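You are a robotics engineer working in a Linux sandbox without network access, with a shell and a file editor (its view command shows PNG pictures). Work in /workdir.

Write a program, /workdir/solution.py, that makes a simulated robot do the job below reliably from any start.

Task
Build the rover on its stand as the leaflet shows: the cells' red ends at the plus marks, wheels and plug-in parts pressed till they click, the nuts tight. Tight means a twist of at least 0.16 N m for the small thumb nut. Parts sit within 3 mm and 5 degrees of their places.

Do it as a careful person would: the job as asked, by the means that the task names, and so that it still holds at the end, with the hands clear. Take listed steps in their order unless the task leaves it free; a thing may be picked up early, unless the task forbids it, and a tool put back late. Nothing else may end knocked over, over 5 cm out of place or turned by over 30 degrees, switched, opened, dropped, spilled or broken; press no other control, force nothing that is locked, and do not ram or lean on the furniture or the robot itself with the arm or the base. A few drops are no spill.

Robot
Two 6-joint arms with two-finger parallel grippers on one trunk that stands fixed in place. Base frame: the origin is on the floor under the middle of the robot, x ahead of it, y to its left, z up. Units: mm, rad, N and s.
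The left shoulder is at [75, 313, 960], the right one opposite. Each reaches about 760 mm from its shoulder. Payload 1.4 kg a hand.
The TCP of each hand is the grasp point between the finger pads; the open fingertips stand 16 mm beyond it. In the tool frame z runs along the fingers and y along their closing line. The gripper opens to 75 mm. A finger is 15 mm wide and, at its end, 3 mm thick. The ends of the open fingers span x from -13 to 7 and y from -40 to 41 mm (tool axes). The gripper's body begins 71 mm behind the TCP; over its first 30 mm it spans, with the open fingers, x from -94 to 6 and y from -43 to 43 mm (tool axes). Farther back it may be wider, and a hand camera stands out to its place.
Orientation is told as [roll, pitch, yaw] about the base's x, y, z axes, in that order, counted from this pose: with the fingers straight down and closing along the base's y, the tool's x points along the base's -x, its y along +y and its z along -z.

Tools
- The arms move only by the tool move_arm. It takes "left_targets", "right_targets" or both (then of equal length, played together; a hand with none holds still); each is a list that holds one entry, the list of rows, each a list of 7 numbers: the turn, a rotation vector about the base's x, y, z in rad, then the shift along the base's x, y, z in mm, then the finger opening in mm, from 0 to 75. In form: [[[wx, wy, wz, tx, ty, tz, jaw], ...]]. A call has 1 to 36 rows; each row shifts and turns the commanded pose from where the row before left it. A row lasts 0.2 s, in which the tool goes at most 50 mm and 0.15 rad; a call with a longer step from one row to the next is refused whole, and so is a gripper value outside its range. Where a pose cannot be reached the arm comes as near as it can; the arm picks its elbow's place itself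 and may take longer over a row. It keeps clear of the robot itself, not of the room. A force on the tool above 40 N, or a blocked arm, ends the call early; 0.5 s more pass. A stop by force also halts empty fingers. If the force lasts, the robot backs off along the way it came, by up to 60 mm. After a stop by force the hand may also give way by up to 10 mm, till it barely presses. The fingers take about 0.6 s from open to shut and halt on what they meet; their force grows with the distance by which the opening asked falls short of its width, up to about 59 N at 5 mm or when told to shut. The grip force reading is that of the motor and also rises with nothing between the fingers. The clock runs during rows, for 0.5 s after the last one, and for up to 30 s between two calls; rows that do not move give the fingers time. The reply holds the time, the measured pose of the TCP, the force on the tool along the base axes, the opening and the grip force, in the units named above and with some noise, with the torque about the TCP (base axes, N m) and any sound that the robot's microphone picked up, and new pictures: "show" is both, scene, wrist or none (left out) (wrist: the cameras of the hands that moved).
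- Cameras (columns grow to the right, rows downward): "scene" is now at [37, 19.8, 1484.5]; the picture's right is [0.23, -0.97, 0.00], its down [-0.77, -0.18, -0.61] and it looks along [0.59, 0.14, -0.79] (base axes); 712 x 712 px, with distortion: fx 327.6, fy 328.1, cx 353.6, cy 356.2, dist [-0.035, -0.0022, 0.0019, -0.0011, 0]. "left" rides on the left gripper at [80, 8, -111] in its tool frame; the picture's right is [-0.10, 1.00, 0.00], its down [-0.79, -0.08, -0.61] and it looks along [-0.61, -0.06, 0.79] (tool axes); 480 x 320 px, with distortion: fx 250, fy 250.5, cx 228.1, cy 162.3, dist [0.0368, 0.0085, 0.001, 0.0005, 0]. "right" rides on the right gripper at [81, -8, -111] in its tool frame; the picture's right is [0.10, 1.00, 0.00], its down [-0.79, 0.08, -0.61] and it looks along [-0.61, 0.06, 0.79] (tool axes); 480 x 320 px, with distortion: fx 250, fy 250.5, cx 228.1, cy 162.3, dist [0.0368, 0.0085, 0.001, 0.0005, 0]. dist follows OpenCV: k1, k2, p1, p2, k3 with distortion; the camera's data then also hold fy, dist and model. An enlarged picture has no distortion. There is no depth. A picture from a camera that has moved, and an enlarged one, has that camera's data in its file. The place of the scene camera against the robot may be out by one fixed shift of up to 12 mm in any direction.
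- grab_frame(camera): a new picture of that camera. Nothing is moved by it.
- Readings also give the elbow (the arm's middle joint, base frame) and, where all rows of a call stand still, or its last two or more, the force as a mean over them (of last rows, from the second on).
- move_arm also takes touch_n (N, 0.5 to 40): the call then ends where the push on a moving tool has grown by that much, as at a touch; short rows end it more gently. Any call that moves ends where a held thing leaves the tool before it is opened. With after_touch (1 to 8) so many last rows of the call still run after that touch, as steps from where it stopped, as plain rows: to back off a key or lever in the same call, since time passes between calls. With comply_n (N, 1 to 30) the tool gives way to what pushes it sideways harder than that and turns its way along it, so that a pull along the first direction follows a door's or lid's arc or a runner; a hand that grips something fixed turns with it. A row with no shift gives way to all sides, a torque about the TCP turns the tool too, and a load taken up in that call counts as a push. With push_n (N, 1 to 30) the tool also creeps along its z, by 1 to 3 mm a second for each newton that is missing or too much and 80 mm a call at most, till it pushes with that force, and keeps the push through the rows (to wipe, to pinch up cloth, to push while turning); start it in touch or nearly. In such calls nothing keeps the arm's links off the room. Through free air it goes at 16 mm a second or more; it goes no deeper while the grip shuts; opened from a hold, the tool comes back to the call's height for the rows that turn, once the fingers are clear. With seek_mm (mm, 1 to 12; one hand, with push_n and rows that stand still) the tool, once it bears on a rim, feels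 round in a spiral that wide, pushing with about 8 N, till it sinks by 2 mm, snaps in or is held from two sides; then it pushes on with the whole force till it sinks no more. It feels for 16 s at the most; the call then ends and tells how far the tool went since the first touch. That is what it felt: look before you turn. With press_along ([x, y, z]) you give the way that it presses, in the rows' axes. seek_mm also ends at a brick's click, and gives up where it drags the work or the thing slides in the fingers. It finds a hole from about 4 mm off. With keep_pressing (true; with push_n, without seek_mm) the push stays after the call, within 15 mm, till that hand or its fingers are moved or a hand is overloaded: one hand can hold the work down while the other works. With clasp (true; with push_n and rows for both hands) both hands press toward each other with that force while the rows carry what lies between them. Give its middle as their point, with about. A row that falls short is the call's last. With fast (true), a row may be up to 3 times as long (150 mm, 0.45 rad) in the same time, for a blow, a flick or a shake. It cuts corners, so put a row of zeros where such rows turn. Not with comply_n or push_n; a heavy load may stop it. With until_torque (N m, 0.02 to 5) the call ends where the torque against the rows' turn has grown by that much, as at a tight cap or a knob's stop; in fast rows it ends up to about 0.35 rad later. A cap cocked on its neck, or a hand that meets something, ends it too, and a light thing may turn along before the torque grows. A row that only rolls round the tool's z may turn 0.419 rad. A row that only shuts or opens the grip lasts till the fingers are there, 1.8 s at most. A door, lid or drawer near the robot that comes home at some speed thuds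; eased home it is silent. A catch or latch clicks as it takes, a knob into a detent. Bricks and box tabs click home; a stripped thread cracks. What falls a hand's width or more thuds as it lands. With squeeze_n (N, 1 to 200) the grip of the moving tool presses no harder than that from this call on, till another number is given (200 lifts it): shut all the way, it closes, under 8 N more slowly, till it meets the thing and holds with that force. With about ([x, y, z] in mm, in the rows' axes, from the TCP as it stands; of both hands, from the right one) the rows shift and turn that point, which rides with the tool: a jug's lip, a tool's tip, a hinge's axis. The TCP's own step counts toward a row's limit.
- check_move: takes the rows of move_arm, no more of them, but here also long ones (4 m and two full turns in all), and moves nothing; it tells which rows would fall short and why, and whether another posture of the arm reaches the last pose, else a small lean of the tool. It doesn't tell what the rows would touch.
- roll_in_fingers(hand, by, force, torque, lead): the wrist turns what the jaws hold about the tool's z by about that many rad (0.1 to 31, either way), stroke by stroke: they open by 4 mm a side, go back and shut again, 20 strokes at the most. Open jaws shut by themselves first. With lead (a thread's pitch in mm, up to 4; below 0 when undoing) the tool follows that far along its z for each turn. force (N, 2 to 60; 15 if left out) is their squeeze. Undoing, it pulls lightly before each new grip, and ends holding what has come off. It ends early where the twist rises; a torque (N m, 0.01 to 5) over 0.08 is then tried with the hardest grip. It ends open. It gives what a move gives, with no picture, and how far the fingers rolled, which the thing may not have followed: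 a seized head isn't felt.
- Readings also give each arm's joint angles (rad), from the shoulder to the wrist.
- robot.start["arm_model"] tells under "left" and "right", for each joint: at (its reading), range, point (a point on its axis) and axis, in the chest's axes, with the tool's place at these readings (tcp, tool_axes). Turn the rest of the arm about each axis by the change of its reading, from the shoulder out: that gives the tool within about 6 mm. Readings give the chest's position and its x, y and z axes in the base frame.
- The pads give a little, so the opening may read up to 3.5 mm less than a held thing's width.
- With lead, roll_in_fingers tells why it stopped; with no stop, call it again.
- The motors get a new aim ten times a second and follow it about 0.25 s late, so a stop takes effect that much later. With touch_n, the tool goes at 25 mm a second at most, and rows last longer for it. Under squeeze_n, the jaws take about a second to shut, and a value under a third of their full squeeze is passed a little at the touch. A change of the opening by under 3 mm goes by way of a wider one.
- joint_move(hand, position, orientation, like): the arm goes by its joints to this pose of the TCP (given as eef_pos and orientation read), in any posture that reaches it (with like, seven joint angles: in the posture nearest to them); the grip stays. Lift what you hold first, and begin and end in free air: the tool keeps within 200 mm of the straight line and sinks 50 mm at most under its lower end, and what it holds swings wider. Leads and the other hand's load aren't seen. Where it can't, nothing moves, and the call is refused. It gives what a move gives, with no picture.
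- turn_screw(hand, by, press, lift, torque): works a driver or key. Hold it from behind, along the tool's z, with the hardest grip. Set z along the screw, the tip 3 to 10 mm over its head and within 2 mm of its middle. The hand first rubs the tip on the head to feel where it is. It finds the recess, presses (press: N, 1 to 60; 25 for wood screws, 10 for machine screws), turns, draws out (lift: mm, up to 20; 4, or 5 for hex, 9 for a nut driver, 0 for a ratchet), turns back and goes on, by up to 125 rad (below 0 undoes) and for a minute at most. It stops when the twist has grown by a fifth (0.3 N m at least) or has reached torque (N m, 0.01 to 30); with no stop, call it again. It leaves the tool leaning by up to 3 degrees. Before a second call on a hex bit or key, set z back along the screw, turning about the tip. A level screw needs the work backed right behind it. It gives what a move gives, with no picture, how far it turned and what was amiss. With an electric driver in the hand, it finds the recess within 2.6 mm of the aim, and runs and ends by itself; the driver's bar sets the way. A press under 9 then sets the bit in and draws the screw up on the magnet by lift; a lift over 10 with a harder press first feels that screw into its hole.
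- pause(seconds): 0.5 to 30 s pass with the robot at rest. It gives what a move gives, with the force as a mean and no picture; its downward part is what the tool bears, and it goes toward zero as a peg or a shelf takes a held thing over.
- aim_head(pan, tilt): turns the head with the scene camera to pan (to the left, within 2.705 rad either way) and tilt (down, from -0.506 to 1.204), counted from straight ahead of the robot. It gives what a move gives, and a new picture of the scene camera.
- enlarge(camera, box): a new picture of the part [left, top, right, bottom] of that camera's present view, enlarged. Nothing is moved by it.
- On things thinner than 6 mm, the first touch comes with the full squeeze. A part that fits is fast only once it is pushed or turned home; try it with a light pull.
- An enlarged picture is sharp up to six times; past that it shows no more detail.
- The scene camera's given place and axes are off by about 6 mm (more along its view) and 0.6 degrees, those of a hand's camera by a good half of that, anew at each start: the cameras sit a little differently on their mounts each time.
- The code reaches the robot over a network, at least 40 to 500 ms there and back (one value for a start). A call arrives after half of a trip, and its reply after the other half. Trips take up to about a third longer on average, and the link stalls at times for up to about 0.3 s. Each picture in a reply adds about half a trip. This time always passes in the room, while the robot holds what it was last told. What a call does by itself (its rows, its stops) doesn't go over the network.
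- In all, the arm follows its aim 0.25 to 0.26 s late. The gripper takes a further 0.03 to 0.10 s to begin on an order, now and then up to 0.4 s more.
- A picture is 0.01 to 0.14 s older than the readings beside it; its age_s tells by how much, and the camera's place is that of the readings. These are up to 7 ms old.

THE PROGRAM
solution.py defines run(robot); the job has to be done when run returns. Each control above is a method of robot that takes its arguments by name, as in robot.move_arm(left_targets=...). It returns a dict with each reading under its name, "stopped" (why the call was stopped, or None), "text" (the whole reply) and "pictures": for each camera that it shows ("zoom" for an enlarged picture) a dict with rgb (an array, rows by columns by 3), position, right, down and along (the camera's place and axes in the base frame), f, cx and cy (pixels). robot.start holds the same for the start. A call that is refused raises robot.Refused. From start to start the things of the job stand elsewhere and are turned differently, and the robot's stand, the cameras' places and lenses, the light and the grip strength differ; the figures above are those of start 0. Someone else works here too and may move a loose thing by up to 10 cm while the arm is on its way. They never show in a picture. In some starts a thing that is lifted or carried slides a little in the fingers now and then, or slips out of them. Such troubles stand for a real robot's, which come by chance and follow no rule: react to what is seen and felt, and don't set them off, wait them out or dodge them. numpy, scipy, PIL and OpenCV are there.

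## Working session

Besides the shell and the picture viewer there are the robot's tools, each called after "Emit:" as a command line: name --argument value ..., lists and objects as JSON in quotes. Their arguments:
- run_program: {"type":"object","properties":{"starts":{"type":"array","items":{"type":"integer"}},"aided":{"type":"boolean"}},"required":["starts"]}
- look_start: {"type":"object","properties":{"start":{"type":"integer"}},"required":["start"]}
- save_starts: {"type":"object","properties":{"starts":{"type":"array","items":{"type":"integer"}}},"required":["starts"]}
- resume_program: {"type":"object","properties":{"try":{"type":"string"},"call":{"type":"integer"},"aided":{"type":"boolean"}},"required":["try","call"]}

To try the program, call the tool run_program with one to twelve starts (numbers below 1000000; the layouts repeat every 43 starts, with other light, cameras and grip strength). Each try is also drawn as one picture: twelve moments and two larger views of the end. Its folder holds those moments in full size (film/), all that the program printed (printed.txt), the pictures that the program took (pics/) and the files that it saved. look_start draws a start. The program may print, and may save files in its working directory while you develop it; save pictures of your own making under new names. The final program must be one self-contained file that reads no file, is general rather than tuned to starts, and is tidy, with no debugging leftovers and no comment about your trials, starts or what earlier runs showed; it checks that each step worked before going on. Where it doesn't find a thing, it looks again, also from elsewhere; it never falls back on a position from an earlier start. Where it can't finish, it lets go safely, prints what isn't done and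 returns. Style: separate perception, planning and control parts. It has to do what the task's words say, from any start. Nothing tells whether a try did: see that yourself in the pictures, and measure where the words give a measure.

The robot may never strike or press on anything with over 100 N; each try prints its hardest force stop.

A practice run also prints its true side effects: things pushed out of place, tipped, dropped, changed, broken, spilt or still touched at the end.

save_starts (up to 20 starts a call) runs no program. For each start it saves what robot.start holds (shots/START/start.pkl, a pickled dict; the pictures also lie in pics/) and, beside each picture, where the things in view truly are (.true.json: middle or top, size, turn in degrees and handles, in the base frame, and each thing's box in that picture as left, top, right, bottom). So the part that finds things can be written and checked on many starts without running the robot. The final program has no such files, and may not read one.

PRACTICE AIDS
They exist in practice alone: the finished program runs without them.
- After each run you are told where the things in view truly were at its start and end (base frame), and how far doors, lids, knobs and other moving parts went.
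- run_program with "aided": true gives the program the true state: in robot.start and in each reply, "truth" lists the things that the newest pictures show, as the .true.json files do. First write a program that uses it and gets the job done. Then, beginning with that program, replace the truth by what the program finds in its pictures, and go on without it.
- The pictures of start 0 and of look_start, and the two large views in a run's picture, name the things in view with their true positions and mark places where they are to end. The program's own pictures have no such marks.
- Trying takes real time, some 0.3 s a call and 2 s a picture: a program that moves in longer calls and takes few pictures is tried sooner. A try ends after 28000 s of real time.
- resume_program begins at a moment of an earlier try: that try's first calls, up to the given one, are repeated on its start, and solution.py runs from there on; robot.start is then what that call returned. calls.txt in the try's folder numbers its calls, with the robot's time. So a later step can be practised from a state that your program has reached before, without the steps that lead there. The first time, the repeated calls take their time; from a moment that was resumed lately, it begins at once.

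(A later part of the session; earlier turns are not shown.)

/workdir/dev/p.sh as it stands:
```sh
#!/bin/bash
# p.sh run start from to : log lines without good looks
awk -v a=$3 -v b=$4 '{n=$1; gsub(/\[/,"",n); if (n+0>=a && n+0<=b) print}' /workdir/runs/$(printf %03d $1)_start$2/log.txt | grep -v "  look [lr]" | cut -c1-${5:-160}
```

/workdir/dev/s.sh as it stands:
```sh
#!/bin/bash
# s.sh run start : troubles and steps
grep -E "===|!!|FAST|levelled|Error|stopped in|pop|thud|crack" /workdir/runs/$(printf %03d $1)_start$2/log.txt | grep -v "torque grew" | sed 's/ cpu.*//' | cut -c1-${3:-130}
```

```bash
cd /workdir; for s in 1 4 0 3 5 10 11 13 6 9 12 14; do echo "#### $s"; dev/s.sh 21 $s | grep -v "OK t" ; done
```

```text
#### 1
13 === surveyed t 9
47 === prepared t 90
112 !! line sensor: the fingers do not get round the line sensor
121 !! line sensor: the line sensor is hidden from the left hand's camera
127 !! line sensor: the line sensor is not where it was
150 !! line sensor: the fingers do not get round the line sensor
156 !! line sensor: the line sensor is hidden from the left hand's camera
   [227 move_arm ] stopped in row 5 (right hand): the held thing left the tool
227 !! caster: the caster has slipped
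250 !! caster: the caster is not where it was
272 !! caster: the caster is not where it was
294 !! caster: the caster is not where it was
316 !! caster: the caster is not where it was
339 !! caster: the caster is not where it was
361 !! caster: the caster is not where it was
406 !! caster: the caster is nowhere to be seen
428 !! caster: the caster is not where it was
450 !! caster: the caster is not where it was
473 !! caster: the caster is not where it was
496 !! caster: the caster is not where it was
518 !! caster: the caster is not where it was
540 !! caster: the caster is not where it was
585 !! caster: the caster is nowhere to be seen
607 !! caster: the caster is not where it was
630 !! caster: the caster is not where it was
652 !! caster: the caster is not where it was
652 === caster FAILED t 920
653 === end t 926
#### 4
11 === surveyed t 6
28 === prepared t 44
57 !! The cell has not gone in.
   [91 move_arm ] stopped in row 10 (left hand): the held thing left the tool
91 !! front cell: the cell has slipped
135 !! line sensor: the line sensor is not where it was
149 !! line sensor: the line sensor is not where it was
189 !! line sensor: the line sensor is nowhere to be seen
202 !! line sensor: the line sensor is not where it was
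303 !! The caster has not gone in.
319 !! The caster has not gone in.
405 !! The motor has not gone in.
997 === end t 1775
#### 0
11 === surveyed t 5
28 === prepared t 33
83 !! The cell has not gone in.
238 !! right motor: the fingers have not shut on the motor as they should
253 !! right motor: the fingers have not shut on the motor as they should
539 !! The nut has not gone in.
558 !! The nut has not gone in.
574 !! The nut has not gone in.
592 !! The nut has not gone in.
636 FAST 5.80 6.17
904 !! The nut has not gone in.
   [914 move_arm ] stopped in row 1 (right hand): the force on the tool passed its limit at 40 N (the readings are from after the 
914 !! right nut: the right arm was stopped: stopped in row 1 (right hand): the force on the tool passed its limit at 40 N (the re
   [917 move_arm ] stopped in row 4 (right hand): the force on the tool passed its limit at 40 N (the readings are from after the 
   [918 move_arm {'touch_n': 5}] stopped in row 1 (right hand): touch
1141 === end t 1724
#### 3
11 === surveyed t 6
28 === prepared t 42
366 !! The spacer has not gone in.
388 !! The spacer has not gone in.
410 !! The spacer has not gone in.
433 FAST 8.09 8.19
442 !! deck: the left arm was stopped: the pose is out of reach
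   [638 move_arm {'until_torque': 0.2}] stopped in row 18 (left hand): the held thing left the tool
642 !! left nut: the fingers have lost the nut
   [654 move_arm {'until_torque': 0.2}] stopped in row 22 (left hand): the held thing left the tool
   [655 move_arm ] stopped in row 1 (left hand): the held thing left the tool
658 !! left nut: the fingers have lost the nut
843 !! The distance sensor has not gone in.
892 === end t 1794
#### 5
13 === surveyed t 6
40 === prepared t 58
93 !! The cell has not gone in.
358 !! The spacer has not gone in.
793 === end t 1367
#### 10
11 === surveyed t 6
28 === prepared t 41
52 !! The cell has not gone in.
125 !! The line sensor has not gone in.
231 !! The motor has not gone in.
402 !! The spacer has not gone in.
416 !! The spacer has not gone in.
430 !! The spacer has not gone in.
453 !! The spacer has not gone in.
492 !! The spacer has not gone in.
505 !! The spacer has not gone in.
860 !! right nut: the fingers do not get round the nut
1009 === end t 1818
#### 11
11 === surveyed t 4
48 === prepared t 95
191 !! The motor has not gone in.
   [303 move_arm ] stopped in row 18 (right hand): the arm was blocked
303 !! rear spacer: the right arm was stopped: stopped in row 18 (right hand): the arm was blocked; the commanded pose is now the 
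368 !! The spacer has not gone in.
390 !! The spacer has not gone in.
469 !! The spacer has not gone in.
489 !! The spacer has not gone in.
509 !! The spacer has not gone in.
530 !! The spacer has not gone in.
532 !! right spacer: no place is found for the spacer
   [537 move_arm {'touch_n': 5}] stopped in row 9 (left hand): touch
654 !! The nut has not gone in.
   [819 move_arm {'until_torque': 0.2}] stopped in row 23 (left hand): the held thing left the tool
823 !! left nut: the fingers have lost the nut
   [833 move_arm {'until_torque': 0.2}] stopped in row 15 (left hand): the held thing left the tool
837 !! left nut: the fingers have lost the nut
   [846 move_arm {'until_torque': 0.2}] stopped in row 21 (left hand): the held thing left the tool
850 !! left nut: the fingers have lost the nut
   [860 move_arm {'until_torque': 0.2}] stopped in row 22 (left hand): the held thing left the tool
864 !! left nut: the fingers have lost the nut
   [1019 move_arm {'until_torque': 0.2}] stopped in row 23 (left hand): the held thing left the tool
1023 !! right nut: the fingers have lost the nut
   [1033 move_arm {'until_torque': 0.2}] stopped in row 12 (left hand): the held thing left the tool
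1037 !! right nut: the fingers have lost the nut
   [1045 move_arm {'until_torque': 0.2}] stopped in row 22 (left hand): the held thing left the tool
1049 !! right nut: the fingers have lost the nut
   [1059 move_arm {'until_torque': 0.2}] stopped in row 14 (left hand): the held thing left the tool
1063 !! right nut: the fingers have lost the nut
   [1072 move_arm {'until_torque': 0.2}] stopped in row 15 (left hand): the held thing left the tool
1076 !! right nut: the fingers have lost the nut
   [1086 move_arm {'until_torque': 0.2}] stopped in row 19 (left hand): the held thing left the tool
1090 !! right nut: the fingers have lost the nut
   [1101 move_arm {'until_torque': 0.2}] stopped in row 16 (left hand): the held thing left the tool
1105 !! right nut: the fingers have lost the nut
   [1114 move_arm {'until_torque': 0.2}] stopped in row 17 (left hand): the held thing left the tool
1118 !! right nut: the fingers have lost the nut
   [1128 move_arm {'until_torque': 0.2}] stopped in row 22 (left hand): the held thing left the tool
1132 !! right nut: the fingers have lost the nut
   [1142 move_arm {'until_torque': 0.2}] stopped in row 21 (left hand): the held thing left the tool
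1146 !! right nut: the fingers have lost the nut
1264 === end t 2604
#### 13
11 === surveyed t 5
28 === prepared t 33
54 !! The cell has not gone in.
98 !! The cell has not gone in.
850 === end t 1350
#### 6
11 === surveyed t 4
28 === prepared t 40
   [116 move_arm ] heard: pop
   [246 move_arm ] stopped in row 9 (right hand): the held thing left the tool
246 !! right motor: the motor has slipped
374 !! The spacer has not gone in.
426 !! The spacer has not gone in.
447 !! The spacer has not gone in.
469 !! The spacer has not gone in.
488 !! The spacer has not gone in.
1015 === end t 1940
#### 9
11 === surveyed t 3
28 === prepared t 40
80 !! The cell has not gone in.
671 !! right nut: the nut is not where it was
900 === end t 1889
#### 12
11 === surveyed t 3
28 === prepared t 33
54 !! The cell has not gone in.
94 !! The cell has not gone in.
257 !! The wheel has not gone in.
   [736 move_arm {'until_torque': 0.2}] stopped in row 18 (right hand): the held thing left the tool
740 !! right nut: the fingers have lost the nut
   [784 move_arm {'until_torque': 0.2}] stopped in row 16 (right hand): the held thing left the tool
788 !! right nut: the fingers have lost the nut
   [810 move_arm {'until_torque': 0.2}] stopped in row 17 (right hand): the held thing left the tool
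814 !! right nut: the fingers have lost the nut
   [868 move_arm {'until_torque': 0.2}] stopped in row 17 (right hand): the held thing left the tool
872 !! right nut: the fingers have lost the nut
   [884 move_arm {'until_torque': 0.2}] stopped in row 17 (right hand): the held thing left the tool
888 !! right nut: the fingers have lost the nut
   [929 move_arm {'until_torque': 0.2}] stopped in row 17 (right hand): the held thing left the tool
933 !! right nut: the fingers have lost the nut
   [942 move_arm {'until_torque': 0.2}] stopped in row 17 (right hand): the held thing left the tool
946 !! right nut: the fingers have lost the nut
   [956 move_arm {'until_torque': 0.2}] stopped in row 4 (right hand): the held thing left the tool
960 !! right nut: the fingers have lost the nut
   [1012 move_arm {'until_torque': 0.2}] stopped in row 16 (right hand): the held thing left the tool
1016 !! right nut: the fingers have lost the nut
   [1148 move_arm ] stopped in row 13 (right hand): the arm was blocked
   [1150 move_arm ] heard: snap | stopped in row 10 (right hand): the arm was blocked
1243 === end t 2832
#### 14
11 === surveyed t 8
28 === prepared t 37
361 !! The spacer has not gone in.
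   [664 move_arm {'until_torque': 0.2}] stopped in row 17 (right hand): the held thing left the tool
668 !! right nut: the fingers have lost the nut
   [677 move_arm {'until_torque': 0.2}] stopped in row 16 (right hand): the held thing left the tool
681 !! right nut: the fingers have lost the nut
   [689 move_arm {'until_torque': 0.2}] stopped in row 14 (right hand): the held thing left the tool
693 !! right nut: the fingers have lost the nut
   [705 move_arm {'until_torque': 0.2}] stopped in row 16 (right hand): the held thing left the tool
709 !! right nut: the fingers have lost the nut
   [717 move_arm {'until_torque': 0.2}] stopped in row 14 (right hand): the held thing left the tool
721 !! right nut: the fingers have lost the nut
   [732 move_arm {'until_torque': 0.2}] stopped in row 19 (right hand): the held thing left the tool
736 !! right nut: the fingers have lost the nut
   [755 move_arm {'until_torque': 0.2}] stopped in row 14 (right hand): the held thing left the tool
759 !! right nut: the fingers have lost the nut
   [772 move_arm {'until_torque': 0.2}] stopped in row 13 (right hand): the held thing left the tool
776 !! right nut: the fingers have lost the nut
883 === end t 1615
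```

```bash
cd /workdir; dev/p.sh 21 1 95 300 | cut -c1-190
```

```text
96   slid? <-0.1 -0.0 0.2 | 0.0 0.0 0.1> 0.57 <-0.8 0.1 0.3 | 0.2 0.5 1.4> 0.64
96 hold <0.0 -0.1 -0.2 | 0.0 0.0 -0.1> 0.57 212
96 ready <0.0 0.1 0.3 | -0.1 -0.2 0.0>
97 probe 2.54 <-0.4 0.3 -0.1 | -1.1 -0.8 6.6> 13.70
   [98 move_arm ] heard: snap
98 pushed 16 <-0.5 0.1 -0.3 | -0.8 -1.9 0.1>
102 left <-1.5 0.0 -0.3 | -0.3 -0.5 0.2> 0.72 194
102 === front cell OK t 157 cpu 13 real 211
102 carry line sensor left cost 8.5 w46 +12 +12 (37, 0, 86, 0.32) (37, 0, 86, 0.22) from [167. 376. 754.] -> [432. 409. 754.]
107 locate line sensor <-0.1 -0.2 -0.2 | 0.2 -0.4 -0.1> True [0.84 0.83 0.53] 304
110 locate line sensor <-0.2 2.5 0.1 | -1.1 -0.2 -0.6> True [0.97] 339
112 down <-0.2 -0.4 -0.2 | 5.2 0.6 4.6>
112 !! line sensor: the fingers do not get round the line sensor
113 carry line sensor left cost 9.4 w46 +12 +14 (17, 0, 69, 0.32) (15, 0, 67, 0.31) from [166. 375. 754.]
118 locate line sensor <0.0 -0.0 0.1 | -0.4 -0.7 0.0> True [0.31] 187
121 locate line sensor <0.0 0.0 0.0 | 0.0 0.0 0.0> True [0.00] 0
121 !! line sensor: the line sensor is hidden from the left hand's camera
122 carry line sensor left cost 11.9 w46 +12 +6 (17, 0, 69, 0.32) (15, 0, 67, 0.31) from [165. 374. 754.]
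127 locate line sensor <-0.0 0.0 0.0 | 0.3 -0.0 0.0> True [0.00] 52
127 !! line sensor: the line sensor is not where it was
140 found line sensor [166.8 375.4 764.5] 1.00 True 1.56
140 carry line sensor left cost 11.7 w46 +12 +12 (37, 0, 86, 0.32) (37, 0, 86, 0.25) from [167. 375. 754.] -> [432. 409. 754.]
145 locate line sensor <-0.2 0.1 0.1 | -0.6 -0.3 -0.3> True [0.85 0.87 0.54] 304
148 locate line sensor <-0.2 2.1 -0.1 | -0.8 0.1 -0.1> True [0.94] 334
150 down <-1.2 -0.4 0.0 | 6.9 -0.4 8.0>
150 !! line sensor: the fingers do not get round the line sensor
151 carry line sensor left cost 12.6 w46 +12 +14 (10, 0, 62, 0.32) (7, 0, 59, 0.32) from [165. 375. 754.]
156 locate line sensor <0.0 0.0 0.0 | 0.0 0.0 0.0> True [0.00] 0
156 !! line sensor: the line sensor is hidden from the left hand's camera
156 carry line sensor left cost 13.1 w46 +12 +12 (32, 0, 84, 0.32) (29, 0, 81, 0.21) from [165. 375. 754.] -> [472. 409. 754.]
161 locate line sensor <0.1 -0.2 -0.3 | 0.9 0.5 0.9> True [0.98 0.97 0.65 0.38] 310
164 locate line sensor <0.4 0.1 0.1 | -0.2 -0.3 0.2> True [0.98] 288
165 down <-0.2 -0.2 -0.0 | -0.2 0.8 -0.5>
166 shut 44.90 46 <-0.1 0.2 -0.1 | -1.1 0.9 -1.2> <0.1 0.4 -0.1 | -0.9 0.1 -0.6>
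168 grasped <0.3 -0.1 0.0 | -0.0 0.3 0.0> 0.97 346
172 hold <0.0 0.0 -0.0 | 0.0 0.0 -0.1> 0.98 346
178 left <-0.4 0.4 -0.0 | -0.2 1.3 0.3> 0.98 307
178 carry line sensor left cost 0.3 w14 +12 +14 (0, 0, 52, 0.32) (0, 0, 52, 0.32) from [472. 409. 754.]
183 locate line sensor <-0.6 0.8 -0.0 | -0.0 1.1 0.1> True [0.98] 229
186 locate line sensor <0.1 0.3 -0.1 | -0.0 -0.0 0.1> True [0.92] 241
188 down <-0.0 -0.1 0.1 | 0.5 -0.7 0.5>
189 shut 13.20 14 <0.0 0.1 -0.2 | 0.2 -0.1 -1.4> <0.0 0.2 -0.4 | -0.3 0.6 -1.9>
191 grasped <0.7 0.0 -0.6 | -0.0 0.5 0.0> 0.88 207
195 hold <0.1 0.3 -0.2 | 0.0 -0.0 0.0> 0.92 204
198 hold <-0.1 0.2 0.1 | 0.1 0.0 0.0> 0.94 204
202 ready <-0.2 -0.1 0.3 | 1.5 0.6 -0.2>
203 probe 3.08 <-0.1 0.0 -0.1 | -0.9 -0.0 8.3> 9.50
204 felt <0.1 0.2 -0.2 | -0.5 0.4 2.3>
   [205 move_arm ] heard: snap
205 pushed 14 <-0.0 -0.3 -0.1 | -0.6 -0.1 1.1>
209 left <0.6 -0.2 0.1 | 0.0 -0.0 0.3> 0.89 234
209 === line sensor OK t 263 cpu 24 real 358
209 carry caster right cost 1.6 w27 +12 +14 (14, 0, 66, 0.28) (15, 0, 67, 0.32) from [202. 138. 764.]
215 locate caster <0.2 0.4 0.0 | -0.5 -0.1 1.2> True [0.97 0.98 0.45 0.51 0.60 0.48] 97
218 locate caster <-0.6 -0.8 -0.0 | 0.8 -0.2 -0.5> True [0.97] 110
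222 down <-0.2 0.1 -0.3 | 1.9 -1.2 -1.0>
224 shut 24.60 27.00 <0.3 -0.1 -0.1 | 0.2 0.2 0.1> <0.3 -0.1 0.1 | 0.6 0.3 0.7>
226 grasped <-0.1 -0.0 -0.0 | -0.3 -0.5 0.1> 0.94 83
   [227 move_arm ] stopped in row 5 (right hand): the held thing left the tool
227 !! caster: the caster has slipped
245 doubted caster [532.1 -67.4 767.5] 1.00 True 0.80
247 found caster [542.0 -51.2 767.7] -0.00 True 1.24
250 locate caster <0.0 -0.0 -0.0 | -0.3 1.1 0.0> True [0.22] 127
250 !! caster: the caster is not where it was
267 doubted caster [534.6 -73.0 767.5] 1.00 True 0.94
269 found caster [540.8 -49.5 767.5] 1.00 True 1.28
272 locate caster <-0.0 -0.0 0.0 | 1.0 1.2 -0.0> True [0.28] 79
272 !! caster: the caster is not where it was
289 doubted caster [535.0 -81.3 766.6] 0.33 True 0.88
291 found caster [534.6 -81.5 767.5] 1.00 True 1.23
294 locate caster <-0.0 0.1 -0.0 | 0.3 -2.8 0.1> True [0.26] 80
294 !! caster: the caster is not where it was
```

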